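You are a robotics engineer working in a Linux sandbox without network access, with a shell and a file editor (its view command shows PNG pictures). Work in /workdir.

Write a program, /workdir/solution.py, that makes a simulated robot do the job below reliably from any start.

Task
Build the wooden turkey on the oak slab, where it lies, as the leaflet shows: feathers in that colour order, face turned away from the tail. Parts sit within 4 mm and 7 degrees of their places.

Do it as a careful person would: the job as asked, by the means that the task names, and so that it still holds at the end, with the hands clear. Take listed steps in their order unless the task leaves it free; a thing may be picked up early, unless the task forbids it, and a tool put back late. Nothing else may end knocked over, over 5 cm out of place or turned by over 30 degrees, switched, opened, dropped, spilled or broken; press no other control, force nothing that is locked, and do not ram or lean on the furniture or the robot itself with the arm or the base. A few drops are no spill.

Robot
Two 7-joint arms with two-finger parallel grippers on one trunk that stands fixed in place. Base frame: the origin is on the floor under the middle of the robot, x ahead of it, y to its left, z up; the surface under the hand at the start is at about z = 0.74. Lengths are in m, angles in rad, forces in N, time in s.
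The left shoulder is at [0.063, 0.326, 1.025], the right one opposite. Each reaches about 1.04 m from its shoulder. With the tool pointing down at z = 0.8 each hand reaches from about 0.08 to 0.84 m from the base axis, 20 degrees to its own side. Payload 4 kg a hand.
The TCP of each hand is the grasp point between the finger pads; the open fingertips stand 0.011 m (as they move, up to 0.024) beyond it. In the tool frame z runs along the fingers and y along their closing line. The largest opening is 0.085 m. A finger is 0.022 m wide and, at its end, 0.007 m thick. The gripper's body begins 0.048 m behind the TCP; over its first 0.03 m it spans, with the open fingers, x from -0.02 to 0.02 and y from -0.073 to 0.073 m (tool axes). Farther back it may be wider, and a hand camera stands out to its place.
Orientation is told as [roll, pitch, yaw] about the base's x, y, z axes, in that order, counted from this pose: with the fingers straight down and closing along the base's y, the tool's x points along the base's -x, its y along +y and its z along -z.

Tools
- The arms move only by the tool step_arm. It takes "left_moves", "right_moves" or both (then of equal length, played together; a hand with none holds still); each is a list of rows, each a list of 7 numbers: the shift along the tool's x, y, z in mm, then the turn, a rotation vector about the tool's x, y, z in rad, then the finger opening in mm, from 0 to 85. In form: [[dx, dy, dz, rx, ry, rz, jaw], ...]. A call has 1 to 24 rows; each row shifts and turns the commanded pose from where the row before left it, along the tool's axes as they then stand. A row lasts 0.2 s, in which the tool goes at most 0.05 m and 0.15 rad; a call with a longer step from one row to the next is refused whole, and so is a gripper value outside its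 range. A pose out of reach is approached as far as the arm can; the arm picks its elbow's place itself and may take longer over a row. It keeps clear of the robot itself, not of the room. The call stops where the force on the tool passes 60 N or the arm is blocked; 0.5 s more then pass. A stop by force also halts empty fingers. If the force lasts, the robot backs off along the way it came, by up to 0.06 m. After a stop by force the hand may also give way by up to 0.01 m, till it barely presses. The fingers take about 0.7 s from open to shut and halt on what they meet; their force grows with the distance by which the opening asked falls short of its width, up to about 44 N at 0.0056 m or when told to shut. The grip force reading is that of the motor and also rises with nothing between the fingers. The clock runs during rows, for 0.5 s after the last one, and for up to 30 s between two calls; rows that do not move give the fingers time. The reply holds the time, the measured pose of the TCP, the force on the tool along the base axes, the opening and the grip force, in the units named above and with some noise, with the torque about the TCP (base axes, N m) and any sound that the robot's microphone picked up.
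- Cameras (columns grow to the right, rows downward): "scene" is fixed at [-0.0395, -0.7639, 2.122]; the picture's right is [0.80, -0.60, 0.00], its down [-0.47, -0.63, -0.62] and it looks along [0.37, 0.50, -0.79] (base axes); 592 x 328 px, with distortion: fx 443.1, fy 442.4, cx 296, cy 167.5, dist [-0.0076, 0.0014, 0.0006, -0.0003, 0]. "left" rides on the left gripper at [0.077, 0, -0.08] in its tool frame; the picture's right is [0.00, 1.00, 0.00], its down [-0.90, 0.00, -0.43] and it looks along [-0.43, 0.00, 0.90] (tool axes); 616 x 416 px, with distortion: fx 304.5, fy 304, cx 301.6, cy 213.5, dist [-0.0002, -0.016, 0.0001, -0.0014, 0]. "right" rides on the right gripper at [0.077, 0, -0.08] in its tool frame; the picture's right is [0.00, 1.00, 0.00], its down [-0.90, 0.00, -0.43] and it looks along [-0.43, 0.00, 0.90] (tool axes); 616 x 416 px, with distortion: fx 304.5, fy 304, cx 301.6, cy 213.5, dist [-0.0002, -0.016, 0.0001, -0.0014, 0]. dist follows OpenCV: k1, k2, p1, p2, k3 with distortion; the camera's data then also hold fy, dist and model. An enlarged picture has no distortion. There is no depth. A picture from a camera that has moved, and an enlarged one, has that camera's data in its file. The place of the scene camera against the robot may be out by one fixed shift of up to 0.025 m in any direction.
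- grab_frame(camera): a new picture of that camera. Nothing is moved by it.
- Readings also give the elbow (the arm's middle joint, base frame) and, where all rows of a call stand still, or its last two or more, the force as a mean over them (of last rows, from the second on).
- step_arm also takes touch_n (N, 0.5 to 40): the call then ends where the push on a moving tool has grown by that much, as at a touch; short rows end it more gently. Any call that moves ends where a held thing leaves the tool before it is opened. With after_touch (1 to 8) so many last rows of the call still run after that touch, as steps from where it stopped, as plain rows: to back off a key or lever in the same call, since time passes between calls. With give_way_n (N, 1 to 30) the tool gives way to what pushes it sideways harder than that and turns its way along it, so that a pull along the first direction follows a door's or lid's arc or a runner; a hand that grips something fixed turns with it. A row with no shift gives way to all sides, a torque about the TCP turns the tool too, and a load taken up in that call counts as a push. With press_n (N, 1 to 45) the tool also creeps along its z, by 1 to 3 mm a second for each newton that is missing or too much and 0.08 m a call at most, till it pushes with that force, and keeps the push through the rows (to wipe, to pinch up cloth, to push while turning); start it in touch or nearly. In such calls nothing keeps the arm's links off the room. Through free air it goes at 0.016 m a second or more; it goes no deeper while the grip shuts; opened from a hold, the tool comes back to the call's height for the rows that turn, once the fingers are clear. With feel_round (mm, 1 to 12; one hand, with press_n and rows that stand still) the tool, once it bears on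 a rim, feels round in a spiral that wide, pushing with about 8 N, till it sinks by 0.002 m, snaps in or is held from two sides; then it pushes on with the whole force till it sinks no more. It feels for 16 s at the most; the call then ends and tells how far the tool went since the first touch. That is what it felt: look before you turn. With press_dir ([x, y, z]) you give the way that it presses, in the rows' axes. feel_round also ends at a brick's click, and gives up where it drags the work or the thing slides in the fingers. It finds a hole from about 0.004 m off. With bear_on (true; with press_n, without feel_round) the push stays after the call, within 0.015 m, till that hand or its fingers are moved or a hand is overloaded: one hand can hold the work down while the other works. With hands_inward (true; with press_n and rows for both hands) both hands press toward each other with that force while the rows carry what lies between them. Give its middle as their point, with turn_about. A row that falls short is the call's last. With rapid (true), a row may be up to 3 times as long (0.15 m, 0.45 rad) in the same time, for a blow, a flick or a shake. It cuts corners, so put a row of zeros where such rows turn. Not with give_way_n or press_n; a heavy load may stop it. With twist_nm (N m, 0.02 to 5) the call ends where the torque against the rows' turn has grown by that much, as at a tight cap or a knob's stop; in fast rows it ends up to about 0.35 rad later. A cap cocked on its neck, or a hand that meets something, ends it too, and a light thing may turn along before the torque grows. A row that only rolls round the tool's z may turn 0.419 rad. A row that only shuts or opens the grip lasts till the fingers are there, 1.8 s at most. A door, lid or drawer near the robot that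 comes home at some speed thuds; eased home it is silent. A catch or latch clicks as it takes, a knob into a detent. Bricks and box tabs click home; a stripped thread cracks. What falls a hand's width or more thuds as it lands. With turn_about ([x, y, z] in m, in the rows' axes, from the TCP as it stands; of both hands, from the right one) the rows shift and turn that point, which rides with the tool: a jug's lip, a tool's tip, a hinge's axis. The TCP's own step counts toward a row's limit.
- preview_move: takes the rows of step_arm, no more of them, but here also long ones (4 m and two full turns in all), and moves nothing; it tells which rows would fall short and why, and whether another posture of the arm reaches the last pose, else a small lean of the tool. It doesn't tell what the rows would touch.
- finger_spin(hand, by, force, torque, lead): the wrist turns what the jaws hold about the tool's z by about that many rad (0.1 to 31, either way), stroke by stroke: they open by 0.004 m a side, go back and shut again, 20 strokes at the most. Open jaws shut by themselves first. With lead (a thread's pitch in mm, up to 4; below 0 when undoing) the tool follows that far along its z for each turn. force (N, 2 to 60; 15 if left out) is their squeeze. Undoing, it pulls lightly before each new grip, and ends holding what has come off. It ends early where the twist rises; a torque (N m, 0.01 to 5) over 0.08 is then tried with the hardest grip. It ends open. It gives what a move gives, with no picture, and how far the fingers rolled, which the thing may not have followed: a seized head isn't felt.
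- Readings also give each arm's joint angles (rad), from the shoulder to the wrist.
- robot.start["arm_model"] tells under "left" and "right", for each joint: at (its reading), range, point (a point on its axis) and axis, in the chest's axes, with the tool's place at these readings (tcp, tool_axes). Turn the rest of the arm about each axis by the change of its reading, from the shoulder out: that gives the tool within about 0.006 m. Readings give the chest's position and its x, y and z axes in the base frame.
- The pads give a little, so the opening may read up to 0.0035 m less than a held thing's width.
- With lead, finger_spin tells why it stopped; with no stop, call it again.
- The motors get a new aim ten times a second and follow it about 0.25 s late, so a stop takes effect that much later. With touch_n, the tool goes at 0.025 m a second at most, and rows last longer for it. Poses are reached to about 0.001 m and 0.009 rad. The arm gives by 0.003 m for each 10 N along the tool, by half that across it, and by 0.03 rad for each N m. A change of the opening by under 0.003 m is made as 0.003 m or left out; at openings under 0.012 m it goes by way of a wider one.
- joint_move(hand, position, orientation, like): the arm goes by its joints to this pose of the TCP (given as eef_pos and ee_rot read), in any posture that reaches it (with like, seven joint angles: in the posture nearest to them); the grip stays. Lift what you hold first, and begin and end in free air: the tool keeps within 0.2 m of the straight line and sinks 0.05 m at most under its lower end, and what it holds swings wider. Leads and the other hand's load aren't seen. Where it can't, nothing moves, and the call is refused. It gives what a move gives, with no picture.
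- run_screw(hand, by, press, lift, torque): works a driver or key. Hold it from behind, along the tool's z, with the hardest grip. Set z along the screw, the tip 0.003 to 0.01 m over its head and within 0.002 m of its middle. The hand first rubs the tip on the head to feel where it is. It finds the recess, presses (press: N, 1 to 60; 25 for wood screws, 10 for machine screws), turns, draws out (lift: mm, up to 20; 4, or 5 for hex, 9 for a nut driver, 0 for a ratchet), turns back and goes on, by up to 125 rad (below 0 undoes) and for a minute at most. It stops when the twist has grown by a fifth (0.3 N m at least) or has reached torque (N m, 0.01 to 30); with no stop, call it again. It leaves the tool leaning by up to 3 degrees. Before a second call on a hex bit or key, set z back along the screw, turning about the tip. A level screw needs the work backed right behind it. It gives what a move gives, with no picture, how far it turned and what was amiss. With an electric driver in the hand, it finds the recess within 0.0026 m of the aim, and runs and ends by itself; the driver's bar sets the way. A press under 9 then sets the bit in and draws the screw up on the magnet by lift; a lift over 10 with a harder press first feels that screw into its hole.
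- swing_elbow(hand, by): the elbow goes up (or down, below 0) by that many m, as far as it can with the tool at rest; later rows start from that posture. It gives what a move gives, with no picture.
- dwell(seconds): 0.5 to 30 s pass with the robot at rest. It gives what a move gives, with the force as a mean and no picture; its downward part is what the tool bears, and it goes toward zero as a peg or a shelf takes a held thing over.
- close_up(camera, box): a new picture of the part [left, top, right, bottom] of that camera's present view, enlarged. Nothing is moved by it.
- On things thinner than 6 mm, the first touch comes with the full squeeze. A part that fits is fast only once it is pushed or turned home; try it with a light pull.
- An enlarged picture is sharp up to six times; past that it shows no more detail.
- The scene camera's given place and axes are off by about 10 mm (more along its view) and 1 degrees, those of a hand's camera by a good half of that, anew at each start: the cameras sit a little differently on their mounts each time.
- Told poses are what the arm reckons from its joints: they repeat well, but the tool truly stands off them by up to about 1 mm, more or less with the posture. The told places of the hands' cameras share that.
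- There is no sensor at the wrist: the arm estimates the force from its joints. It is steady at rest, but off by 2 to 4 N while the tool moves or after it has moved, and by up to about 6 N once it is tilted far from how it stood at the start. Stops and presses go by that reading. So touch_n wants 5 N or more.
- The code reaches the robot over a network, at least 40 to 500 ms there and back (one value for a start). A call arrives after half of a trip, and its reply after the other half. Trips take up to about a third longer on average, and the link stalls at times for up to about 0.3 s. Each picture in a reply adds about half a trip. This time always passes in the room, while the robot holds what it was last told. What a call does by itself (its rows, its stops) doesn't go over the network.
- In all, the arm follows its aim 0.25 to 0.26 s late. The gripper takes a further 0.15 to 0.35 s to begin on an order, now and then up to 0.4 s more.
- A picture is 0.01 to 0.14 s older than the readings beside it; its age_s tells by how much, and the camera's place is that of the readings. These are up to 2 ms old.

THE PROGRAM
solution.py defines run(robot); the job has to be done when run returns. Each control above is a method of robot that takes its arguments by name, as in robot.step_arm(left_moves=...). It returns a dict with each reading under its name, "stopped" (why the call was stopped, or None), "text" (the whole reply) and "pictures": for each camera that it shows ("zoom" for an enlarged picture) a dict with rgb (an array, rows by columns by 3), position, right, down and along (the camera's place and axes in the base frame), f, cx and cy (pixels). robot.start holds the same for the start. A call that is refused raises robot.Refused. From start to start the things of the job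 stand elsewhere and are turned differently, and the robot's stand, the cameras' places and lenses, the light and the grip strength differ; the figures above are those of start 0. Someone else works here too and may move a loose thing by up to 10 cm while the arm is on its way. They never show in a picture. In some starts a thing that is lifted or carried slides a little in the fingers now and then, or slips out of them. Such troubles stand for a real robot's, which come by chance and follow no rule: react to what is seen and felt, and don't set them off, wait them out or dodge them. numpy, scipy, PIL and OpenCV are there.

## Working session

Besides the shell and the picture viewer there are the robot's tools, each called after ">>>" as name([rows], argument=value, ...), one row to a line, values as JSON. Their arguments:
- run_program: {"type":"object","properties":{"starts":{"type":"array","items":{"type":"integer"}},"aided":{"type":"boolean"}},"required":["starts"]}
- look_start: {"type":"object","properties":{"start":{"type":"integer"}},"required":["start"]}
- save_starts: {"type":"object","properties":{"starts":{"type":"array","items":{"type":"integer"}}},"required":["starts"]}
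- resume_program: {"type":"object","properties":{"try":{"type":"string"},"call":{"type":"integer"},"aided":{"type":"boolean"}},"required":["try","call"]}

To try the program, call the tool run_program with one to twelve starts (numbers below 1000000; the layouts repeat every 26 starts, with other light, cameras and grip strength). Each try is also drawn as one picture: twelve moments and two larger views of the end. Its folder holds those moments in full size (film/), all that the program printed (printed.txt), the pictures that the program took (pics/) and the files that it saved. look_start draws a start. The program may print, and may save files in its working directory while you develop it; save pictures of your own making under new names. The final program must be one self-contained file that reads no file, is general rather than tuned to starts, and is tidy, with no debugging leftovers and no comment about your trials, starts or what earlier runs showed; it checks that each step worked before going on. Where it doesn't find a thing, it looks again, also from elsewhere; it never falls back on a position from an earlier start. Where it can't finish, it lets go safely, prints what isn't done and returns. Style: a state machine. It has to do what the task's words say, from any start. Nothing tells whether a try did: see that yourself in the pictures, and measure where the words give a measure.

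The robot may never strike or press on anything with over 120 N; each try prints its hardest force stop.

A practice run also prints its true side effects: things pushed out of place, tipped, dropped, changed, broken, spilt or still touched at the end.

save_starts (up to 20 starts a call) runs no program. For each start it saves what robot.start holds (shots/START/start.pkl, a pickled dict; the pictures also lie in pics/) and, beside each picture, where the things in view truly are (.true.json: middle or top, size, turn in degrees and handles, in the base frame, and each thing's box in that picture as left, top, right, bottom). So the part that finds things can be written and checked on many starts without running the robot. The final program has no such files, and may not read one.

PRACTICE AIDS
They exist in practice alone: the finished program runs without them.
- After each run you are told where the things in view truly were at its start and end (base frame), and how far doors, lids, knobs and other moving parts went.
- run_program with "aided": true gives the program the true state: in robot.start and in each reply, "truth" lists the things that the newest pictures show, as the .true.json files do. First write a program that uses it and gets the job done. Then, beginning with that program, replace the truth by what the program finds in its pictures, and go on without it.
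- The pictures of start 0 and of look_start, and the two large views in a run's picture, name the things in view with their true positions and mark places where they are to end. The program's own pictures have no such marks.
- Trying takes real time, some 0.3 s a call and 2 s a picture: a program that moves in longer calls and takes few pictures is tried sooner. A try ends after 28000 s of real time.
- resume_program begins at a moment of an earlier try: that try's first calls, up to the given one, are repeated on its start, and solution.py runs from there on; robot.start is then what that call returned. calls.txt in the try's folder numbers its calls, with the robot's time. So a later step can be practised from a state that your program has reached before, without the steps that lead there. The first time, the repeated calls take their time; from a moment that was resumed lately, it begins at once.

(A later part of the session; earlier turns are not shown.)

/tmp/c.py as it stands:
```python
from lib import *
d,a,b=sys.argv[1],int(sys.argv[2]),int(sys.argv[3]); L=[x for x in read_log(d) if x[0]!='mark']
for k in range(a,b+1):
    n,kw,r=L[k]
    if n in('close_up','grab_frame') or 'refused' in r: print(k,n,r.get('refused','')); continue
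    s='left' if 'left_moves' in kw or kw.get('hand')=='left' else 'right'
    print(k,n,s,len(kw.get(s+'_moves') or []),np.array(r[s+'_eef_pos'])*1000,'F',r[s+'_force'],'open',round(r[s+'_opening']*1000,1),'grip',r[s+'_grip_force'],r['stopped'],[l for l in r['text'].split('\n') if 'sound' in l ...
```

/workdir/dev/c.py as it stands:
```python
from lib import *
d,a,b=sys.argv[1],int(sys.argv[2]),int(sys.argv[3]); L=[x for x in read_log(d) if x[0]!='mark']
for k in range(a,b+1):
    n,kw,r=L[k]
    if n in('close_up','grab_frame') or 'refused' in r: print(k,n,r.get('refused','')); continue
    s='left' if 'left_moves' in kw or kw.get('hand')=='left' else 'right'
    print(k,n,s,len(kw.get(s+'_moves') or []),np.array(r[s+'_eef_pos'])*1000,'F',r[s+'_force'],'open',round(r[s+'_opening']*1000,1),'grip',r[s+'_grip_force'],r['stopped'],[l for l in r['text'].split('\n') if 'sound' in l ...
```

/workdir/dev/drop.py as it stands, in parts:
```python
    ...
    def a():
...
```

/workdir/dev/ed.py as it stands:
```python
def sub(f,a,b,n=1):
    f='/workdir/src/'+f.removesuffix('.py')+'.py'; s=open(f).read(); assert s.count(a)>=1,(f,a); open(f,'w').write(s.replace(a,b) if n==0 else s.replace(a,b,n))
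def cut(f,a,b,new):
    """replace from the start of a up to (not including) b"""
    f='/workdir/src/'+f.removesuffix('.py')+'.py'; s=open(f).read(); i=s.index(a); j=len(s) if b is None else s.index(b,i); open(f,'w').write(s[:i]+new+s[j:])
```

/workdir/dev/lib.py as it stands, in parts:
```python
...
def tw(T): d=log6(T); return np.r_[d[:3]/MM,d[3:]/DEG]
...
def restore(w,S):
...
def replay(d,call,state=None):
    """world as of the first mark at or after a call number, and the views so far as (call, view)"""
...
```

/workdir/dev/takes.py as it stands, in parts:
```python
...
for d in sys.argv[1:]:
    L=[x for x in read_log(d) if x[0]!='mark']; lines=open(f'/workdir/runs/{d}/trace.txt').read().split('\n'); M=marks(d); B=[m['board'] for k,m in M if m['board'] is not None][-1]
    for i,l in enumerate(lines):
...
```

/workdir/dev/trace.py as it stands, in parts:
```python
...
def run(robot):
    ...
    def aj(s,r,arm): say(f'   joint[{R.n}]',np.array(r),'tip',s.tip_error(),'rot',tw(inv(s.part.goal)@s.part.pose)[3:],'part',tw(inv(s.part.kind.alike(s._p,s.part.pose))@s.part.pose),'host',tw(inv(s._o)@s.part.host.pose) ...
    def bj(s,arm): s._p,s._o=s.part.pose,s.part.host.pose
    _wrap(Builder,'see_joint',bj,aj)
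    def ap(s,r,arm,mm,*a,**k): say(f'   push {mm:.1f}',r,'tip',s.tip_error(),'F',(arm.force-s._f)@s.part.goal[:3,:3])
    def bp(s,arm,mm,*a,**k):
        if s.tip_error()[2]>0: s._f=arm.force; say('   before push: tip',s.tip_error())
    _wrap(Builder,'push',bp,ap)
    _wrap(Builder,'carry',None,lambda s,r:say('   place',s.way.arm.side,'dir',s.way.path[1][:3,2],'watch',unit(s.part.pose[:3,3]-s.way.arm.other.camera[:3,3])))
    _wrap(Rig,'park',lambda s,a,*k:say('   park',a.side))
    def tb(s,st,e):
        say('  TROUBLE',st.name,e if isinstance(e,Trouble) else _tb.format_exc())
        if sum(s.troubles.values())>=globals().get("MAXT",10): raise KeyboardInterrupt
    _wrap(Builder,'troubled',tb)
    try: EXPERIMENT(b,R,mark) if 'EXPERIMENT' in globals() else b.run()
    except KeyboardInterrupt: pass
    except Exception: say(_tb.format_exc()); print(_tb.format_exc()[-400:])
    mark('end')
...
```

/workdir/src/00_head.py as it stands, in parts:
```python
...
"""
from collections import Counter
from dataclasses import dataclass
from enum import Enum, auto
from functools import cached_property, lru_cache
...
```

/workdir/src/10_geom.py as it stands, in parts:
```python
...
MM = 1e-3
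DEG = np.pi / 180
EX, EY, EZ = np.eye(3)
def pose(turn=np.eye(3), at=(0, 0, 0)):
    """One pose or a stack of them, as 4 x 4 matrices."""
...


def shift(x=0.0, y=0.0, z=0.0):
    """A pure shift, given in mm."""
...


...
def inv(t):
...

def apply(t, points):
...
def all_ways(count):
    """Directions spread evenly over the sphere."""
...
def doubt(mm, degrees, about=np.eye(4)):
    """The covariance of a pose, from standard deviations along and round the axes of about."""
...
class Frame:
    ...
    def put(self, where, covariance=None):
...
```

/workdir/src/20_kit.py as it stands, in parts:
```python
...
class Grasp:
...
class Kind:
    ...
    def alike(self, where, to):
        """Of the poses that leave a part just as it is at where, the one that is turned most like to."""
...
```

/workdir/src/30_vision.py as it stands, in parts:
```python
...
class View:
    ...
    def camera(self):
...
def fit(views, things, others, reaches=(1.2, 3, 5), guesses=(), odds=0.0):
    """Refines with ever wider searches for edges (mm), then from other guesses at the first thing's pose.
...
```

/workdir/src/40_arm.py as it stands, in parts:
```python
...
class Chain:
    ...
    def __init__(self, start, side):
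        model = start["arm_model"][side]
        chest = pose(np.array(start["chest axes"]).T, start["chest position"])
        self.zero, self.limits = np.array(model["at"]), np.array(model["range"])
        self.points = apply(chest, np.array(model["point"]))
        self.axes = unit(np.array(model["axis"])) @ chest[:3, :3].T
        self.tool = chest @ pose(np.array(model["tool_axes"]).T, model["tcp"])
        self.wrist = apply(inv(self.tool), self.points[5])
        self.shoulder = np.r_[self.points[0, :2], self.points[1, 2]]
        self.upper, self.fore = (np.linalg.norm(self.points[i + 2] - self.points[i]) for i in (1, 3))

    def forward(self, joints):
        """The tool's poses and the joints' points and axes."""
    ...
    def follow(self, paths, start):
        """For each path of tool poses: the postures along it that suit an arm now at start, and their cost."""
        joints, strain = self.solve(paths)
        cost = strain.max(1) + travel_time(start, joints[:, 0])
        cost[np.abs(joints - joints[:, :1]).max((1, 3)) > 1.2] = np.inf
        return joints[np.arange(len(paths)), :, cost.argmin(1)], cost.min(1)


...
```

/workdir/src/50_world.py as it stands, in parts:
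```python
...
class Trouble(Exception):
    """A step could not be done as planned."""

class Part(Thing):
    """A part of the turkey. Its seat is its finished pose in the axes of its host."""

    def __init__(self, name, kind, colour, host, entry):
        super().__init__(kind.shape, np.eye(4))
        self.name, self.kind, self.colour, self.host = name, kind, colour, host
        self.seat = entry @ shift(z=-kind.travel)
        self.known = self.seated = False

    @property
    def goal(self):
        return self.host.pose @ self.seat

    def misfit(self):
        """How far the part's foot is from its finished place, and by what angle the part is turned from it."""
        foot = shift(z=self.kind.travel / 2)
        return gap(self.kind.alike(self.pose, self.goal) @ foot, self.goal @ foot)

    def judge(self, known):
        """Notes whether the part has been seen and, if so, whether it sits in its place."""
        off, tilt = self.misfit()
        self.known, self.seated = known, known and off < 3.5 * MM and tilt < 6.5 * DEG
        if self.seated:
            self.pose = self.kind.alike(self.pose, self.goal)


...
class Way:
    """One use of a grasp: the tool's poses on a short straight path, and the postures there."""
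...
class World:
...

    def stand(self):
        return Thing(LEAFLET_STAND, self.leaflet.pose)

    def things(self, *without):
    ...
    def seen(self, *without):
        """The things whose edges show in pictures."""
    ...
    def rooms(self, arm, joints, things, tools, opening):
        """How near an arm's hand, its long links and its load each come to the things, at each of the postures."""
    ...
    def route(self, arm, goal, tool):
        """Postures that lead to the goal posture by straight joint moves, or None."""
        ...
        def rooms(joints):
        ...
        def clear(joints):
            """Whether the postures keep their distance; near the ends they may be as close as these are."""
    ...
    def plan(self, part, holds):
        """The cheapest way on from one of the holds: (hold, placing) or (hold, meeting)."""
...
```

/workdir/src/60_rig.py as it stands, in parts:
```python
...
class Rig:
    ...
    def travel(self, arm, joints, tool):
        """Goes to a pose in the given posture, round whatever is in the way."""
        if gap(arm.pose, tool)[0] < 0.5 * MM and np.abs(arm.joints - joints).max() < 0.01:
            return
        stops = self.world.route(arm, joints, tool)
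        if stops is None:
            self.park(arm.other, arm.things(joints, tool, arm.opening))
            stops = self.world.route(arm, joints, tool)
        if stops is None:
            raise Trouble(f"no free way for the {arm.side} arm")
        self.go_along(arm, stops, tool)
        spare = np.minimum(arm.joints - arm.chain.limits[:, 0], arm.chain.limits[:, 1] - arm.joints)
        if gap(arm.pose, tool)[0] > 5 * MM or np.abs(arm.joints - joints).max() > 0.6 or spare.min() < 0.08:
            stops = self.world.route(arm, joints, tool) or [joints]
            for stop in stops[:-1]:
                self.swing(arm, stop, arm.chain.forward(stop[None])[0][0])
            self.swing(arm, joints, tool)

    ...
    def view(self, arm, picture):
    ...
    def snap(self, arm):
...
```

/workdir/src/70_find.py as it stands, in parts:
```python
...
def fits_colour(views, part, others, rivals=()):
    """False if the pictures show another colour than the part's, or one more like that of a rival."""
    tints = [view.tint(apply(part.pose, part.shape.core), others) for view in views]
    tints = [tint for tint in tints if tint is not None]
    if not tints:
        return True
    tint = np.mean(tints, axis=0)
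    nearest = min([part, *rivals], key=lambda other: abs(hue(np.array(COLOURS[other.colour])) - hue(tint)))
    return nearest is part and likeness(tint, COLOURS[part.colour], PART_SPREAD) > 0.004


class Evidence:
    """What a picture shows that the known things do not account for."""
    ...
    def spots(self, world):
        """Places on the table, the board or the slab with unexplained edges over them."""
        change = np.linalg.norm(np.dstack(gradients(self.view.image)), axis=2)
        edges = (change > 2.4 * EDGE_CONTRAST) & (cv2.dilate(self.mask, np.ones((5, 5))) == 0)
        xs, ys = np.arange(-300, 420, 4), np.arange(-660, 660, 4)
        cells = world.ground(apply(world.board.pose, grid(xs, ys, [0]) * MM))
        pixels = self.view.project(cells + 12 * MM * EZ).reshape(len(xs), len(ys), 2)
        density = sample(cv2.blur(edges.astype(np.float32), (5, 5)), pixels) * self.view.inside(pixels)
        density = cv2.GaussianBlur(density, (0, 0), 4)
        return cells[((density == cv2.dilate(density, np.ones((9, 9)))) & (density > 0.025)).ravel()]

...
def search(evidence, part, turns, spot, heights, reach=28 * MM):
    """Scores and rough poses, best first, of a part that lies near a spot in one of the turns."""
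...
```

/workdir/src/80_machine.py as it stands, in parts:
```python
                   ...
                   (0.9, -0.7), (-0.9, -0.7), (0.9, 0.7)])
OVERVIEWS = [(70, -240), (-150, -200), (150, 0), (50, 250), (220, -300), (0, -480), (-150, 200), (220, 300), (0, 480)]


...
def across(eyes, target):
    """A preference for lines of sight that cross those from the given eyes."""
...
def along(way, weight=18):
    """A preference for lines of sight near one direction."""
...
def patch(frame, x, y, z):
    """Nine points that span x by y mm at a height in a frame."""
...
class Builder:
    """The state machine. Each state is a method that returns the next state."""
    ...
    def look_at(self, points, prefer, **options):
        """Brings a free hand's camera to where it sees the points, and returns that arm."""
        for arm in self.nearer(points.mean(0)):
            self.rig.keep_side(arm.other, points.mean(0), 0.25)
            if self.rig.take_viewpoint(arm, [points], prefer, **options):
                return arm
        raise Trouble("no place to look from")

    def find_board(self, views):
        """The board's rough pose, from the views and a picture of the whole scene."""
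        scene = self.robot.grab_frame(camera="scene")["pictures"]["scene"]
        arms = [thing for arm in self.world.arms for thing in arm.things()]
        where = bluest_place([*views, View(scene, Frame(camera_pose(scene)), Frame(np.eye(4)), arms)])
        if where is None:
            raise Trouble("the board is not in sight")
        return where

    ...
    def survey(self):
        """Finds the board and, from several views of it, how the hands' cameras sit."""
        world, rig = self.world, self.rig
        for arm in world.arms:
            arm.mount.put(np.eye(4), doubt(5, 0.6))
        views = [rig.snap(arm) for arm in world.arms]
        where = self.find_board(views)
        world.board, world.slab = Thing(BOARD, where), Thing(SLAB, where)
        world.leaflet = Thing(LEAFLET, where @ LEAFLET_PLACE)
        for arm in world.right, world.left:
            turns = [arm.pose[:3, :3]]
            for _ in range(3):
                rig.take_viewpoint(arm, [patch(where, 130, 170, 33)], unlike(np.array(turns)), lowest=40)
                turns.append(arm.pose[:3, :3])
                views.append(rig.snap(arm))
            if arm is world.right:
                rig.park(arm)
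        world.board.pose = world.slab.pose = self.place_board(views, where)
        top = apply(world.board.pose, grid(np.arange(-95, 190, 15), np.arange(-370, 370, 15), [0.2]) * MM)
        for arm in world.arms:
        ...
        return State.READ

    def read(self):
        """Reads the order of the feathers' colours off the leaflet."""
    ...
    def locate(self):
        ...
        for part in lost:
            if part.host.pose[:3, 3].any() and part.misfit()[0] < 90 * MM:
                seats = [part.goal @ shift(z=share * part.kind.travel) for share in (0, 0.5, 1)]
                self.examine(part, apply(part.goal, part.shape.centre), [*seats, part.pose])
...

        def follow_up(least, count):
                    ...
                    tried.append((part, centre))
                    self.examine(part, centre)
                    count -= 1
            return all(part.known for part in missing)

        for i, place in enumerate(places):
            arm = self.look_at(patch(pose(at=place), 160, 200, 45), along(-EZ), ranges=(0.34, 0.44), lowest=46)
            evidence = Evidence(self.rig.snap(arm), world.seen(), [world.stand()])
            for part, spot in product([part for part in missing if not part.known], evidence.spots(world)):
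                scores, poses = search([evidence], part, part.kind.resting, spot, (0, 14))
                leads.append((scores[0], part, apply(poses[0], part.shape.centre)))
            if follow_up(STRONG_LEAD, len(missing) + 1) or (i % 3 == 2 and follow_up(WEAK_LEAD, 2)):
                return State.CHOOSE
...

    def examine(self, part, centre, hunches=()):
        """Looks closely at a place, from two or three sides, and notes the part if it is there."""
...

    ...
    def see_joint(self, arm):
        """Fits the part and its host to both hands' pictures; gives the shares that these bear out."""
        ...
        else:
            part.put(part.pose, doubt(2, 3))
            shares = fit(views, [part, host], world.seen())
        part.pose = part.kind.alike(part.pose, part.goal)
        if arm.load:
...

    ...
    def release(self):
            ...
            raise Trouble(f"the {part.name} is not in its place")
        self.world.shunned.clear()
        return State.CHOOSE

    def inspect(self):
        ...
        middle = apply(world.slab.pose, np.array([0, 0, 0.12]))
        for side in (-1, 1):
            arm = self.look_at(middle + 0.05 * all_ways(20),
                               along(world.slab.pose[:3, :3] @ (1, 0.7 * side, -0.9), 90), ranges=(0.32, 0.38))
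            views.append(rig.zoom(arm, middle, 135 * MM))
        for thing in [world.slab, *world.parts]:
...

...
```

```bash
cd /workdir && n=$(grep -n -m1 "TROUBLE CARRY the left arm refused" runs/021_start53/trace.txt | cut -d: -f1); tail -n +$((n-8)) runs/021_start53/trace.txt | sed -E 's/ +/ /g' | grep -v "^ joint\|push" | cut -c1-150 | head -70
```

```text
 park left
 hold [0.8276466228501331] 0.86 moved(tool axes) [ 2.89 0.54 -3.25 -1.91 -1.91 0.34]
 take left w84 c2.7 at[-7. 9.74 69.86] z[ 0. -0.5 -0.87] dir [-0.21 -0.4 -0.89] corr [-5.04 -0.77 1.83 0.24 0.62 -2.47] open 104
 opening 83.5 F [0.6 0.6 0.6] err [ 0.51 0.38 -0.45 -0.04 -0.09 -0.02]
[501|1035s] DECIDE body
 hold [0.8514786117461242] 0.88 moved(tool axes) [ 0.16 0.11 -0.48 -0.04 -0.2 0.24]
[502|1035s] CARRY body
 park right
 TROUBLE CARRY the left arm refused a move: it found no way there; nothing moved
[507|1052s] RECOVER body
[507|1052s] DECIDE body
 hold [0.8426061416954423] 0.87 moved(tool axes) [-1.14 0.04 -0.48 0.02 0.11 0.03]
[508|1052s] CARRY body
 place left dir [ 0. -0.5 -0.86] watch [ 0.51 0.8 -0.31]
[515|1072s] AIM body
 hold [0.8466542930909448, 0.9334245742593551] 0.88 moved(tool axes) [ 1.18 0.95 0.22 -0.46 -0.03 -0.13]
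 hold [0.8553121738925029, 0.9136007152841131] 0.88 moved(tool axes) [-0.09 -0.16 0.06 0.32 0.01 0.12]
 hold [0.8535689228908515, 0.9207392941304198] 0.88 moved(tool axes) [-0.01 0.31 0.32 -0.09 0.1 -0.06]
[525|1100s] INSERT body
 hold [0.8674981794743513, 0.9230526242858229] 0.89 moved(tool axes) [ 0.27 -0.35 -0.46 0.06 0.04 0.01]
[530|1115s] RELEASE body
[535|1131s] CHOOSE body
[535|1131s] PICK pumpkin
 take right w40 c2.2 at[-4.69 0. 33.5 ] z[ 0.26 0. -0.97] dir [ 0.12 0.23 -0.97] corr [ 0.16 0.54 -0.49 -0.73 -0.53 0.68] open 64
 opening 40.0 F [ 0.8 0.3 -0.4] err [-0. -0.03 -0.32 -0.24 -0.01 -0.05]
[543|1161s] DECIDE pumpkin
 hold [0.8609048696225625] 0.89 moved(tool axes) [-1.26 -1.28 0.41 -0.02 0.05 0.2 ]
[544|1161s] CARRY pumpkin
 place right dir [ 0.13 0.22 -0.97] watch [ 0.79 -0.54 -0.28]
[546|1176s] AIM pumpkin
 hold [0.8448577943067296, 0.8621218695187367] 0.88 moved(tool axes) [-0.41 -0.05 -0.78 -0.33 0.18 0.54]
 hold [0.8295539279736528, 0.8718162086854409] 0.87 moved(tool axes) [ 0.44 -0.28 0.16 -0.13 -0.19 -0.87]
 hold [0.8301390636095194, 0.885635622653946] 0.87 moved(tool axes) [-0.3 0.11 0.21 -0. 0.05 -1.05]
[556|1196s] INSERT pumpkin
 hold [0.8215982947903542, 0.866537162085609] 0.86 moved(tool axes) [ 0.36 0.14 -0.17 -0.12 0.32 0.5 ]
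[562|1209s] RELEASE pumpkin
[567|1219s] CHOOSE pumpkin
[567|1219s] PICK wing
 take right w6 c2.2 at[ 0. -5.72 73.36] z[ 0. 0.26 -0.97] dir [-0. 0.26 -0.97] corr [ 0.4 -1.4 -0.26 0.05 0.14 0.09] open 30
 opening 6.1 F [-0.2 1. -0.7] err [-0.93 -0.2 -0.45 0.09 0.01 -0.33]
[576|1242s] DECIDE wing
 hold [0.9404084340242053] 0.96 moved(tool axes) [ 0.55 0.55 -0.23 0.23 -0.55 -1.84]
[577|1242s] CARRY wing
 place right dir [-0. 0.99 -0.17] watch [ 0.9 -0.29 -0.32]
[581|1254s] AIM wing
 hold [0.9253663303545278, 0.8351004498686316] 0.94 moved(tool axes) [-4.16 0.39 0.33 0.47 -3.38 0.16]
 hold [0.9325127612336773, 0.8401737954777202] 0.95 moved(tool axes) [-0.73 0.22 0.53 -0.09 -0.37 -0.11]
 hold [0.9230184818425521, 0.8509471957417242] 0.94 moved(tool axes) [ 0.92 -0.01 -0.38 -0.36 0.07 -0.13]
[591|1266s] INSERT wing
 hold [0.9316893009060689, 0.8210869334761827] 0.94 moved(tool axes) [-0.26 -0.11 0.13 0.25 0.11 0.1 ]
[597|1276s] RELEASE wing
[602|1285s] CHOOSE wing
[602|1285s] PICK wing
 take right w36 c5.3 at[11.06 0. 66.16] z[-0.5 0. -0.87] dir [ 0.5 0. -0.87] corr [-0.3 -0.92 -0.99 0.15 -0.07 0.03] open 60
 opening 35.8 F [ 3. -0.7 -0.9] err [-0.28 0.09 -0.19 0.25 0.08 -0.13]
[611|1311s] DECIDE wing
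 hold [0.9673350077522507] 0.98 moved(tool axes) [-0.48 -0.76 1.23 -0.21 -0.14 -0.39]
[612|1311s] CARRY wing
 park left
 park left
 TROUBLE CARRY no free way for the right arm
[614|1330s] RECOVER wing
[614|1330s] DECIDE wing
 hold [0.9645239129935862] 0.97 moved(tool axes) [ 0.24 0.11 -0.25 -0.12 0. -0.04]
[615|1330s] CARRY wing
 park left
 TROUBLE CARRY no free way for the right arm
[616|1354s] RECOVER wing
[616|1354s] DECIDE wing
 hold [0.9669032110092237] 0.97 moved(tool axes) [-0.78 0.05 0.99 -0.47 0.13 -0.22]
```

```bash
cd /workdir && cat dev/see.py; sed -n 1,206p src/30_vision.py; ./py dev/c.py 021_start60 125 162 | grep -i "close_up" | cut -c1-60
```

```text
"""see.py run:call[,call] ... : draws the views of these calls with the world as of the next mark"""
from lib import *
ims=[]
for arg in sys.argv[1:]:
    d,cs=arg.split(':')
    for c in map(int,cs.split(',')):
        w,V,S=replay(d,c); v=V[c]; p=w.parts[S['part']] if S['part'] is not None else None
        for k,m in marks(d):
            if k[0]=='joint' and np.allclose(m['parts'][S['part']][2],p.pose) and np.allclose(m['slab'],S['slab']):
                for T in k[2]:
                    if gap(T,v.told.pose)[0]<0.01: v.told.pose=T
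        if p is not None: p.known=True
        im=draw(v,w.seen(),scale=1.0); cv2.putText(im,f'{d} {c} {v.arm.side}',(5,15),0,0.5,(255,255,255)); ims.append(cv2.resize(im,(616,416)))
        if p is not None: print(d,c,support([v],p,w.seen(),0.6),v.tint(apply(p.pose,p.shape.core),w.seen(p)),p.colour)
while len(ims)%3 and len(ims)>3: ims.append(ims[0]*0)
cv2.imwrite('/workdir/v/a.png',np.vstack([np.hstack(ims[i:i+3]) for i in range(0,len(ims),3)]))
# ---------------------------------------------------------------- fitting models to pictures

EDGE_CONTRAST = 0.025
GOOD_FIT = 0.86


class View:
    """One picture. The camera's true pose is the told one, corrected by its mount's error."""

    def __init__(self, picture, told, mount, blockers=(), blue=0.0):
        self.rgb = np.asarray(picture["rgb"])
        self.image = cv2.GaussianBlur(np.log(self.rgb.astype(np.float32) + 20), (0, 0), 0.8)
        self.focal = np.array([picture["f"], picture.get("fy", picture["f"])])
        self.middle = np.array([picture["cx"], picture["cy"]]) - 0.5
        self.lens = picture.get("dist")
        self.told, self.mount, self.blockers, self.blue = told, mount, list(blockers), blue

    @property
    def camera(self):
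        return self.told.pose @ self.mount.pose

    def project(self, points):
        local = apply(inv(self.camera), points)
        flat = local[..., :2] / np.maximum(local[..., 2:], 1e-3)
        if self.lens is not None:
            k1, k2, p1, p2 = self.lens[:4]
            x, y = np.clip(flat[..., 0], -1.1, 1.1), np.clip(flat[..., 1], -0.8, 0.8)
            r = x * x + y * y
            grow = k1 * r + k2 * r * r
            flat = flat + np.stack([x * grow + 2 * p1 * x * y + p2 * (r + 2 * x * x),
                                    y * grow + 2 * p2 * x * y + p1 * (r + 2 * y * y)], -1)
        return flat * self.focal + self.middle

    def rays(self, pixels):
        """The directions in which the pixels look."""
        return unit(np.c_[(pixels - self.middle) / self.focal, np.ones(len(pixels))]) @ self.camera[:3, :3].T

    @cached_property
    def colours(self):
        """For each pixel: log red/green, log green/blue and log brightness, less those of the blue board."""
        rgb = cv2.GaussianBlur(self.rgb.astype(np.float32), (0, 0), 1.0) + 8
        return np.log(np.dstack([rgb[..., 0] / rgb[..., 1], rgb[..., 1] / rgb[..., 2], rgb.mean(2)])) - np.float32(self.blue)

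    def colours_at(self, points):
        pixels = np.round(self.project(points)).astype(int)
        return self.colours[pixels[..., 1], pixels[..., 0]]

    def inside(self, pixels, border=2):
        return ((pixels > border) & (pixels < np.array(self.rgb.shape[1::-1]) - 1 - border)).all(-1)

    def shows(self, points, things):
        """Which of the points lie in the picture and are hidden neither by the things nor by the robot."""
        out = self.inside(self.project(points), 4)
        out[out] = ~hidden(self.camera[:3, 3], points[out], [*things, *self.blockers])
        return out

    def explained(self, things, printed):
        """The pixels that show the robot, one of the printed things, or an edge of one of the things."""
        mask = np.zeros(self.rgb.shape[:2], np.uint8)
        for thing in [*printed, *self.blockers]:
            for solid in thing.shape.solids:
                corners = apply(thing.pose, solid.corners)
                corners = corners[apply(inv(self.camera), corners)[:, 2] > 0.02]
                if len(corners) > 2:
                    cv2.fillConvexPoly(mask, cv2.convexHull(np.round(self.project(corners)).astype(np.int32)), 1)
        for thing in things:
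            points, ways = self.outline(thing, things)
            ends = points[:, None] + ways[:, None] * thing.shape.spacing * np.array([[-0.6], [0.6]])
            cv2.polylines(mask, np.round(self.project(ends)).astype(np.int32), False, 1, 2)
        return mask

    def tint(self, points, things):
        """The middle colour of those of the points that the picture shows, or None."""
        points = points[self.shows(points, things)]
        return np.median(self.colours_at(points), axis=0) if len(points) > 8 else None

    def outline(self, thing, others=()):
        """Points on the edges of a thing that this picture shows, and the edges' directions."""
        rows = thing.shape.outline(apply(inv(thing.pose), self.camera[:3, 3]))
        points, ways = apply(thing.pose, rows[:, :3]), rows[:, 3:6] @ thing.pose[:3, :3].T
        keep = self.shows(points, [other for other in dict.fromkeys(others) if other is not thing])
        return points[keep], ways[keep]


def sample(image, pixels):
    pixels = pixels.astype(np.float32)
    return cv2.remap(image, pixels[..., 0], pixels[..., 1], cv2.INTER_LINEAR, borderMode=cv2.BORDER_REPLICATE)


class Matches:
    """For each point of a thing's outline, the picture's edges that lie across from it."""

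    def __init__(self, view, thing, points, ways, reach):
        self.view, self.thing, self.points, self.ways = view, thing, points, ways
        camera = view.camera
        self.pixels = view.project(points)
        along = unit(view.project(points + 0.1 * MM * ways) - self.pixels)
        self.across = along[:, ::-1] * (1, -1)
        local = apply(inv(camera), points)
        self.scale = view.focal[0] / local[:, 2]
        slope = np.c_[self.across, -(self.across * local[:, :2]).sum(1) / local[:, 2]]
        self.slope = (slope * self.scale[:, None]) @ camera[:3, :3].T
        width = int(np.clip(reach * np.median(self.scale), 3, 70)) + 2
        steps = np.arange(-width, width + 1)
        lines = self.pixels[:, None] + steps[:, None] * self.across[:, None]
        profile = sum(sample(view.image, lines + side * along[:, None]) for side in (-1.5, 0, 1.5)) / 3
        change = np.linalg.norm(profile[:, 2:] - profile[:, :-2], axis=2) / 2
        left, mid, right = change[:, :-2], change[:, 1:-1], change[:, 2:]
        peak = (mid >= left) & (mid > right)
        place = steps[2:-2] + 0.5 * (left - right) / np.minimum(left - 2 * mid + right, -1e-9) * peak
        strength = peak * mid ** 3 / (mid ** 3 + EDGE_CONTRAST ** 3)
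        order = np.argsort(-strength * (1 + mid) * np.exp(-(place / width) ** 2), axis=1)[:, :6]
        self.place = np.take_along_axis(place, order, 1)
        self.strength = np.take_along_axis(strength, order, 1)

    def jacobian(self, frame_pose):
        turn = frame_pose[:3, :3]
        return np.hstack([self.slope @ turn, np.cross(self.points - frame_pose[:3, 3], self.slope) @ turn])

    def pull(self, moved, blur):
        """How far each point is drawn toward edges near it (pixels), and how firmly (0 to 1)."""
        width = np.maximum(blur * self.scale, 0.7)[:, None]
        off = self.place - moved[..., None]
        weight = self.strength * np.exp(-0.5 * (off / width) ** 2)
        total = weight.sum(-1)
        return (weight * off).sum(-1) / (total + 1e-9), total / (total + 0.15), weight.max(-1)


def match(views, things, others, reach):
    out = []
    for view, thing in product(views, things):
        points, ways = view.outline(thing, [*things, *others])
        if len(points) > 5:
            out.append(Matches(view, thing, points, ways, reach))
    return out


def refine(views, things, others=(), blurs=(2.0, 1.2, 0.7, 0.4, 0.25, 0.25)):
    """Moves every doubtful frame so that the things' edges fall on those in the pictures.

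    blurs (mm) says, round by round, how far off an edge may be. Returns the information matrix's
    inverse for each frame.
    """
    frames = [*things, *(v.told for v in views), *(v.mount for v in views)]
    frames = [f for f in dict.fromkeys(frames) if f.covariance is not None]
    slot = {f: slice(6 * i, 6 * i + 6) for i, f in enumerate(frames)}
    stiffness = block_diag(*(np.linalg.inv(f.covariance) for f in frames))
    for blur in np.array(blurs) * MM:
        found = match(views, things, others, 3 * blur)
        jacobians = []
        for m in found:
            rows = np.zeros((len(m.points), len(stiffness)))
            for frame, where, sign in ((m.thing, m.thing.pose, 1), (m.view.told, m.view.told.pose, -1),
                                       (m.view.mount, m.view.camera, -1)):
                if frame in slot:
                    rows[:, slot[frame]] = sign * m.jacobian(where)
            jacobians.append(rows)
        offset = np.concatenate([log6(inv(f.guess) @ f.pose) for f in frames])
        step = np.zeros(len(stiffness))
        for _ in range(4):
            normal, force = stiffness, -stiffness @ (offset + step)
            for m, rows in zip(found, jacobians):
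                off, firm, _ = m.pull(rows @ step, blur)
                weight = firm / (1.0 + (np.maximum(0.3 * MM, blur) * m.scale) ** 2)
                normal = normal + rows.T @ (rows * weight[:, None])
                force = force + rows.T @ (weight * off)
            step += np.linalg.solve(normal, force)
        for f in frames:
            f.pose = f.pose @ exp6(step[slot[f]])
    covariance = np.linalg.inv(normal)
    return {f: covariance[slot[f], slot[f]] for f in frames}


def support(views, thing, others=(), blur=0.4):
    """The share of a thing's outline that the pictures bear out, and the number of points tried."""
    found = match(views, [thing], others, 3 * blur * MM)
    if not found:
        return 0.0, 0
    hits = np.concatenate([m.pull(np.zeros(len(m.points)), blur * MM)[2] for m in found])
    return float(hits.mean()), len(hits)


def fit(views, things, others, reaches=(1.2, 3, 5), guesses=(), odds=0.0):
    """Refines with ever wider searches for edges (mm), then from other guesses at the first thing's pose.

    Keeps the best result, where a guess has to win by the odds, and gives the share of each thing's
    outline that it bears out.
    """
    frames = [*things, *(view.told for view in views)]
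    start, best = [frame.pose for frame in frames], (-np.inf, None)
    for reach, first, handicap in chain(((r, start[0], 0) for r in reaches), ((3, g, odds) for g in guesses)):
        things[0].put(first, things[0].covariance)
        refine(views, things, others, np.geomspace(reach, 0.3, 4 + int(reach)))
        shares, counts = np.array([support([view], thing, [*things, *others], 0.5)
                                   for view, thing in product(views, things)]).T
        merit = (shares - 0.45) @ np.sqrt(counts) - handicap
        if merit > best[0]:
            best = (merit + 0.2, [frame.pose for frame in frames])
        for frame, where in zip(frames, start):
            frame.pose = where
        if (shares[counts > 25] > GOOD_FIT).all():
            break
    for frame, where in zip(frames, best[1]):
        frame.pose = where
    return [support(views, thing, [*things, *others], 0.5)[0] for thing in things]

127 close_up 
129 close_up 
130 close_up 
133 close_up 
135 close_up 
141 close_up 
143 close_up 
145 close_up 
147 close_up 
149 close_up 
151 close_up 
159 close_up 
161 close_up 
162 close_up 
```

```bash
cd /workdir/dev && python3 see.py 021_start60:119,120,127,129,161,162
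```

```text
021_start60 119 (0.5934977913009873, 75) [1.07 0.24 0.06] red
021_start60 120 (0.9659411586362333, 271) [ 1.31  0.35 -0.34] red
021_start60 127 (0.6695026726439923, 309) [ 1.22  0.32 -0.28] red
021_start60 129 (0.4763906001119091, 152) [ 0.97  0.32 -0.39] red
021_start60 161 (0.9312925014268645, 68) None red
021_start60 162 (0.9487976310191995, 68) None red
```

View /workdir/v/a.png

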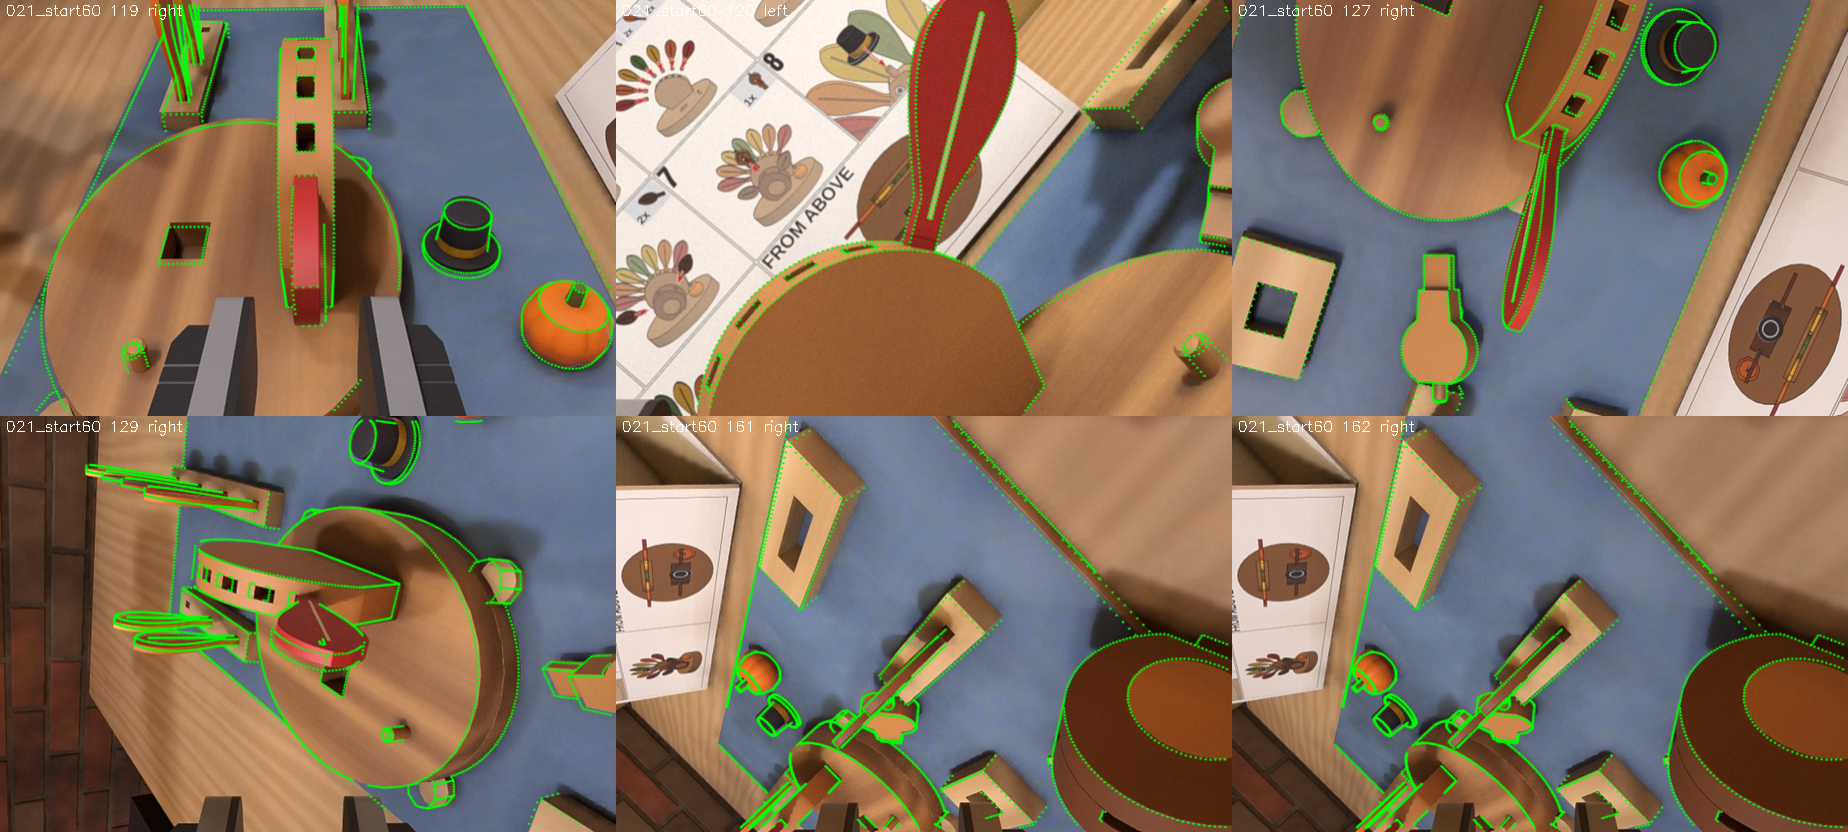

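```bash
cd /workdir && cat > /tmp/e7.py <<'EOF'
from ed import *
sub('70_find', '''    """False if the pictures show another colour than the part's, or one more like that of a rival."""''',
 '''    """Whether the pictures show the part's colour, and not one more like that of a rival."""''')
sub('70_find', '''    if not tints:
        return True
''', '''    if not tints:
        return False
''')
sub('80_machine', '''            part.put(part.pose, doubt(2, 3))
            shares = fit(views, [part, host], world.seen())
''', '''            fit(views, [host], world.seen())
            part.put(part.goal, doubt((0.3, 0.3, 2), 3, shift(z=part.kind.travel / 2)))
            shares = fit(views, [part, host], world.seen())
''')
sub('80_machine', '''            if part.host.pose[:3, 3].any() and part.misfit()[0] < 90 * MM:
''', '''            if part is self.part and (part.misfit()[0] < 90 * MM or self.troubles[part] > 2):
''')
sub('80_machine', '''        for _ in range(3):
            arm = self.look_at(points, across([view.camera[:3, 3] for view in views], centre), lowest=33)
''', '''        for side in (-0.7, 0.7, 0):
            prefer = self.from_front(side) if hunches else across([view.camera[:3, 3] for view in views], centre)
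            arm = self.look_at(points, prefer, lowest=33)
''')
sub('80_machine', '''        for side in (-1, 1):
            arm = self.look_at(middle + 0.05 * all_ways(20),
                               along(world.slab.pose[:3, :3] @ (1, 0.7 * side, -0.9), 90), ranges=(0.32, 0.38))
''', '''        for side in (-0.7, 0.7):
            arm = self.look_at(middle + 0.05 * all_ways(20), self.from_front(side), ranges=(0.32, 0.38))
''')
sub('80_machine', '''    def find_board(self, views):''', '''    def from_front(self, side):
        """A preference for lines of sight onto the turkey's front, slanted so much to the left."""
        return along(self.world.slab.pose[:3, :3] @ (1, side, -0.9), 90)

    def find_board(self, views):''')
EOF
./py /tmp/e7.py; sed -i "s/_wrap(Rig,'park',lambda s,a,\*k:/_wrap(Rig,'park',lambda s,a,*k,**kk:/" dev/trace.py; grep -c "INSPECT" runs/017*/trace.txt runs/021*/trace.txt | cut -d: -f2 | tr '\n' ' '; grep -A12 "TROUBLE PICK the orange" runs/021_start56/trace.txt | sed -E 's/ +/ /g' | cut -c1-140; grep -n "def doubt" -A8 src/10_geom.py
cat > /tmp/q5.py <<'EOF'
from lib import *
w,V,S=replay('021_start53',615,'CARRY'); p=w.parts[S['part']]; arm=w.right
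grasp=Grasp(inv(arm.hold),arm.grasp.width,arm.grasp.cost)
way=w.plan(p,[Way(arm,grasp,arm.pose[None],arm.joints[None],0,0)])[1]
print(type(way),way.cost,arm.joints,way.joints[2],arm.pose[:3,3],way.path[2][:3,3],way.path[2][:3,2],w.left.pose[:3,3])
(trunk,*things)=w.things(p); J=np.linspace(arm.joints,way.joints[2],9); T=arm.chain.forward(J)[0]
for g in (things,arm.other.things(),[trunk]): print((w.rooms(arm,J,g,T,arm.opening)/MM).round())
for i in range(3):
    t=time.time(); r=w.route(arm,way.joints[2],way.path[2]); print(r and len(r),time.time()-t)
EOF
cd dev; ../py /tmp/q5.py
```

```text
1 1 1 1 1 1 1 1 1 1 1 1 1 0 1 1 1 0 1 0 1 1  TROUBLE PICK the orange feather is not where it was
[142|291s] RECOVER orange feather
[142|291s] CHECK_BOARD orange feather
 park right
[145|300s] CHOOSE orange feather
[145|300s] LOCATE orange feather
 park left
 identify 0.93
 examine orange feather [535.18 290.41 816.36] True [0.04 0.01 1. ]
[155|325s] CHOOSE orange feather
[155|325s] PICK orange feather
 take left w6 c0.3 at[ 0. -4.56 89.9 ] z[ 0. 0.5 -0.87] dir [ 0. -0.5 -0.87] corr [-0.32 -3.69 -0.03 -1.75 0.28 -1.61] open 30
 opening 5.9 F [-2.5 2.2 0.8] err [ 0.53 -0.6 0.27 0.06 0.19 -0.1 ]
278:def doubt(mm, degrees, about=np.eye(4)):
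279-    """The covariance of a pose, from standard deviations along and round the axes of about."""
280-    turn = about[:3, :3]
281-    carry = np.block([[turn, np.cross(about[:3, 3], turn.T).T], [np.zeros((3, 3)), turn]])
282-    carry = carry * np.r_[np.broadcast_to(mm, 3) * MM, np.broadcast_to(degrees, 3) * DEG]
283-    return carry @ carry.T
284-
285-
286-class Frame:
<class 'lib.Way'> 5.9749815153105725 [ 0.03  0.58 -0.02  1.91  0.21  0.13 -0.24] [ 1.07  1.42  0.    0.46  1.04  1.89 -0.74] [ 0.63 -0.31  0.86] [0.56 0.06 0.88] [ 0.51 -0.78 -0.37] [0.4  0.42 1.03]
[[ 20.  -4.  -8. -11. -15. -11. -11.  -3.  20.]
 [133. 121.  80.  47.  38.  60.  91. 122. 133.]
 [ 20.  14.  -4.  -6.  -4. -10.  -0.  -5.  20.]]
[[ 20.  20.  20.  20.  20.  20.  20.  20.  20.]
 [133. 133. 133. 133. 133. 133.  92.  40.  18.]
 [ 20.  20.  20.  20.  20.  20.  20.  20.  20.]]
[[ 20.  20.  20.  20.  20.  20.  20.  20.  20.]
 [133. 120. 105.  81.  67.  62.  51.  36.  17.]
 [ 20.  20.  20.  20.  20.  20.  20.  20.  20.]]
None 7.030494213104248
None 7.673622131347656
None 8.44828486442566
```

```bash
cd /workdir && cat > /tmp/e8.py <<'EOF'
from ed import *
sub('40_arm', '''        self.upper, self.fore = (np.linalg.norm(self.points[i + 2] - self.points[i]) for i in (1, 3))
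''', '''        self.upper, self.fore = (np.linalg.norm(self.points[i + 2] - self.points[i]) for i in (1, 3))
        self.dead_ends = []
''')
sub('40_arm', '''        cost[np.abs(joints - joints[:, :1]).max((1, 3)) > 1.2] = np.inf
''', '''        cost += 25 * sum(np.abs(joints[:, 0] - end).max(-1) < 0.3 for end in self.dead_ends)
        cost[np.abs(joints - joints[:, :1]).max((1, 3)) > 1.2] = np.inf
''')
sub('60_rig', '''        if stops is None:
            raise Trouble(f"no free way''', '''        if stops is None:
            arm.chain.dead_ends.append(joints)
            raise Trouble(f"no free way''')
sub('80_machine', '''        self.world.shunned.clear()
''', '''        self.world.start_afresh()
''')
sub('50_world', '''    def stand(self):''', '''    def start_afresh(self):
        """Forgets the viewpoints and postures that have given trouble."""
        self.shunned.clear()
        for arm in self.arms:
            arm.chain.dead_ends.clear()

    def stand(self):''')
EOF
./py /tmp/e8.py; grep -A3 "DROP" runs/021_start62/trace.txt | cut -c1-150; ls runs/021_start62/film | tail -3; python3 -c "
import cv2,glob
f=sorted(glob.glob('/workdir/runs/021_start62/film/*'))
im=cv2.imread('/workdir/runs/021_start62/film.png'); print(im.shape); h=im.shape[0]; cv2.imwrite('/workdir/v/a.png',cv2.resize(im[int(h*0.55):],None,fx=0.7,fy=0.7))"
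```

```text
  DROP body start [ 364.76 -119.3   829.28]
  TROUBLE CARRY the body slipped out of the left hand
[326|587s] RECOVER body
[328|591s] CHECK_BOARD body
09_1352s.png
10_1587s.png
11_1927s.png
(1000, 1280, 3)
```

View /workdir/v/a.png

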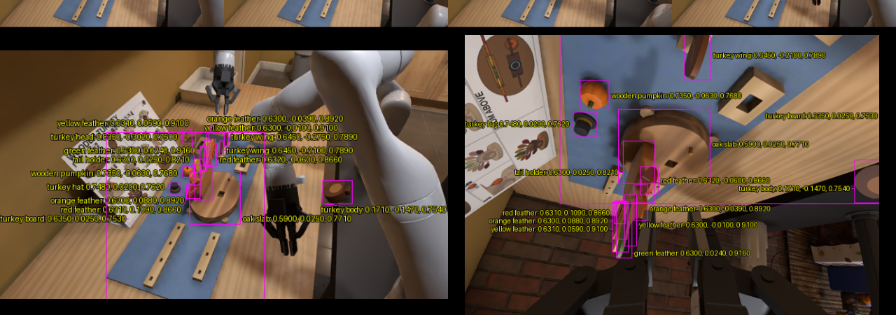

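```bash
cd /workdir && cat > /tmp/e9.py <<'EOF'
from ed import *
sub('00_head','from collections import Counter\n','from collections import Counter\nfrom contextlib import suppress\n')
sub('50_world','''class Part(Thing):''','''class OutOfSight(Trouble):
    """No camera can be brought to see a place."""


class Part(Thing):''')
sub('80_machine','raise Trouble("no place to look from")','raise OutOfSight("no place to look from")')
sub('80_machine','''OVERVIEWS = [(70, -240), (-150, -200), (150, 0), (50, 250), (220, -300), (0, -480), (-150, 200), (220, 300), (0, 480)]
''','''OVERVIEWS = [(70, -240), (-150, -200), (150, 0), (50, 250), (220, -300), (0, -480), (-150, 200), (220, 300), (0, 480),
             (-330, -180), (-330, 120), (-200, -480), (-200, 480)]
''')
sub('70_find','np.arange(-300, 420, 4)','np.arange(-480, 420, 4)')
sub('80_machine','''                    self.examine(part, centre)
                    count -= 1
''','''                    with suppress(OutOfSight):
                        self.examine(part, centre)
                    count -= 1
''')
sub('80_machine','''            arm = self.look_at(patch(pose(at=place), 160, 200, 45), along(-EZ), ranges=(0.34, 0.44), lowest=46)
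            evidence = Evidence(self.rig.snap(arm), world.seen(), [world.stand()])
            for part, spot in product([part for part in missing if not part.known], evidence.spots(world)):
                scores, poses = search([evidence], part, part.kind.resting, spot, (0, 14))
                leads.append((scores[0], part, apply(poses[0], part.shape.centre)))
''','''            with suppress(OutOfSight):
                leads += self.overlook(place, [part for part in missing if not part.known])
''')
sub('80_machine','''    def examine(self, part, centre, hunches=()):''','''    def overlook(self, place, parts):
        """Looks down on a place. Gives a score, the part and its centre for each spot at which one may be."""
        world, leads = self.world, []
        arm = self.look_at(patch(pose(at=place), 160, 200, 45), along(-EZ), ranges=(0.34, 0.44), lowest=46)
        evidence = Evidence(self.rig.snap(arm), world.seen(), [world.stand()])
        for part, spot in product(parts, evidence.spots(world)):
            scores, poses = search([evidence], part, part.kind.resting, spot, (0, 14))
            leads.append((scores[0], part, apply(poses[0], part.shape.centre)))
        return leads

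    def examine(self, part, centre, hunches=()):''')
EOF
./py /tmp/e9.py; cat > dev/reltest.py <<'EOF'
"""reltest.py RUNS: the release check on recorded pictures"""
from lib import *
import re
from multiprocessing import Pool
def one(a):
    d,c=a; w,V,S=replay(d,c); w2,_,S0=replay(d,c-6,'RELEASE'); p=w.parts[S['part']]
    restore(w,S0); p=w.parts[S0['part']]
    views=[V[c-1],V[c]]; arm=views[0].arm; arm.load=None
    b=Builder.__new__(Builder); b.world=w; b.part=p
    def lf(*a):
        for v,t in zip(views,(None,doubt(2,0.15))): v.told.put(v.told.guess,t)
        return views
    b.look_from=lf; s=b.see_joint(arm); off,tilt=p.misfit()
    return f'{d[4:]} {c} {p.name[:6]} {s[0]:.2f} {off/MM:.1f} {tilt/DEG:.1f}',s[0],off/MM,tilt/DEG
jobs=[]
for d in sys.argv[1:]:
    t=open(f'/workdir/runs/{d}/trace.txt').read()
    jobs+=[(d,int(c)) for c in re.findall(r'RELEASE [a-z ]+\n +joint\[(\d+)\]',t)]
with Pool(2) as pool: R=pool.map(one,jobs,1)
print(len(R)); print('low share:',[r[0] for r in sorted(R,key=lambda r:r[1])[:5]]); print('far:',[r[0] for r in sorted(R,key=lambda r:-r[2])[:5]]); print('tilted:',[r[0] for r in sorted(R,key=lambda r:-r[3])[:5]])
EOF
cd dev; time ../py reltest.py 017_start46 017_start58 017_start70 021_start60 017_start47 017_start50 017_start74
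```

```text
87
low share: ['start47 490 pumpki 0.78 0.2 0.4', 'start47 273 yellow 0.80 0.5 2.6', 'start74 416 pumpki 0.81 0.8 0.3', 'start50 480 pumpki 0.81 0.7 0.1', 'start46 408 pumpki 0.81 0.4 0.1']
far: ['start50 641 hat 0.88 12.2 1.9', 'start58 425 body 0.90 1.0 0.6', 'start70 458 red fe 0.89 1.0 3.3', 'start47 643 head 0.86 0.9 2.2', 'start50 445 body 0.88 0.9 0.3']
tilted: ['start58 123 red fe 0.94 0.2 4.1', 'start47 559 wing 0.89 0.7 3.5', 'start47 207 red fe 0.89 0.4 3.5', 'start70 458 red fe 0.89 1.0 3.3', 'start50 132 red fe 0.93 0.8 3.2']
real	0m48.305s
user	1m30.169s
sys	0m3.429s
```

```bash
cd /workdir/dev && grep -B6 -A3 "RELEASE hat" ../runs/017_start50/trace.txt | sed -E 's/ +/ /g' | cut -c1-190; cat > /tmp/q6.py <<'EOF'
from lib import *
d,c='017_start50',641
w,V,S=replay(d,c); w2,_,S0=replay(d,c-6,'RELEASE'); restore(w,S0); p=w.parts[S0['part']]; h=p.host
views=[V[c-1],V[c]]
for v,t in zip(views,(None,doubt(2,0.15))): v.told.put(v.told.guess,t)
print(h.misfit()); h0=h.pose; p0=p.pose; h.put(h.pose,doubt(2,1))
print(fit(views,[h],w.seen()),tw(inv(h0)@h.pose),tw(inv(views[1].told.guess)@views[1].told.pose))
p.put(p.goal, doubt((0.3, 0.3, 2), 3, shift(z=p.kind.travel / 2)))
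print(fit(views,[p,h],w.seen()),tw(inv(h0)@h.pose),tw(inv(p.kind.alike(p0,p.pose))@p.pose))
EOF
../py /tmp/q6.py
```

```text
[625|1409s] INSERT hat
 before push: tip [0.27 0.21 1.29]
 push 4.5 None tip [ 0.24 -0.22 -3.71] F [0.31 0.1 0.29]
 push 13.5 None tip [ 0.51 0.14 -12.11] F [ 0.1 -0.17 3.7 ]
 hold [0.8670733708424778, 0.880422455207816] 0.89 moved(tool axes) [-0.25 -0.67 0.35 0.06 0.68 0.08]
 joint[636] [0.87 0.88] tip [ -0.37 0.88 -11.78] rot [ 0.36 -1.28 0. ] part [-0.48 0.57 -0.36 0.62 -0.28 -0. ] host [-0.56 0.22 -0.7 ]
[636|1428s] RELEASE hat
 joint[641] [0.89 0.89] tip [ -0.52 0.73 -12.09] rot [ 0.1 -1.11 0. ] part [-1.35 -0.69 0.95 -0.28 -0.73 -0. ] host [-0.06 0.07 1.62]
[641|1440s] CHOOSE hat
[641|1440s] INSPECT None
(np.float64(0.0033860505245580774), np.float64(0.019178763839327796))
[0.8721561865335712] [-0.04 -0.    0.01  0.01 -0.77 -0.5 ] [ 0.21 -1.27 -0.12  0.01 -0.01 -0.  ]
[0.892583200786446, 0.8926403854574666] [-0.04  0.12  1.4   0.03 -0.79 -0.57] [-1.12 -0.06  1.17 -0.37 -0.63  0.  ]
```

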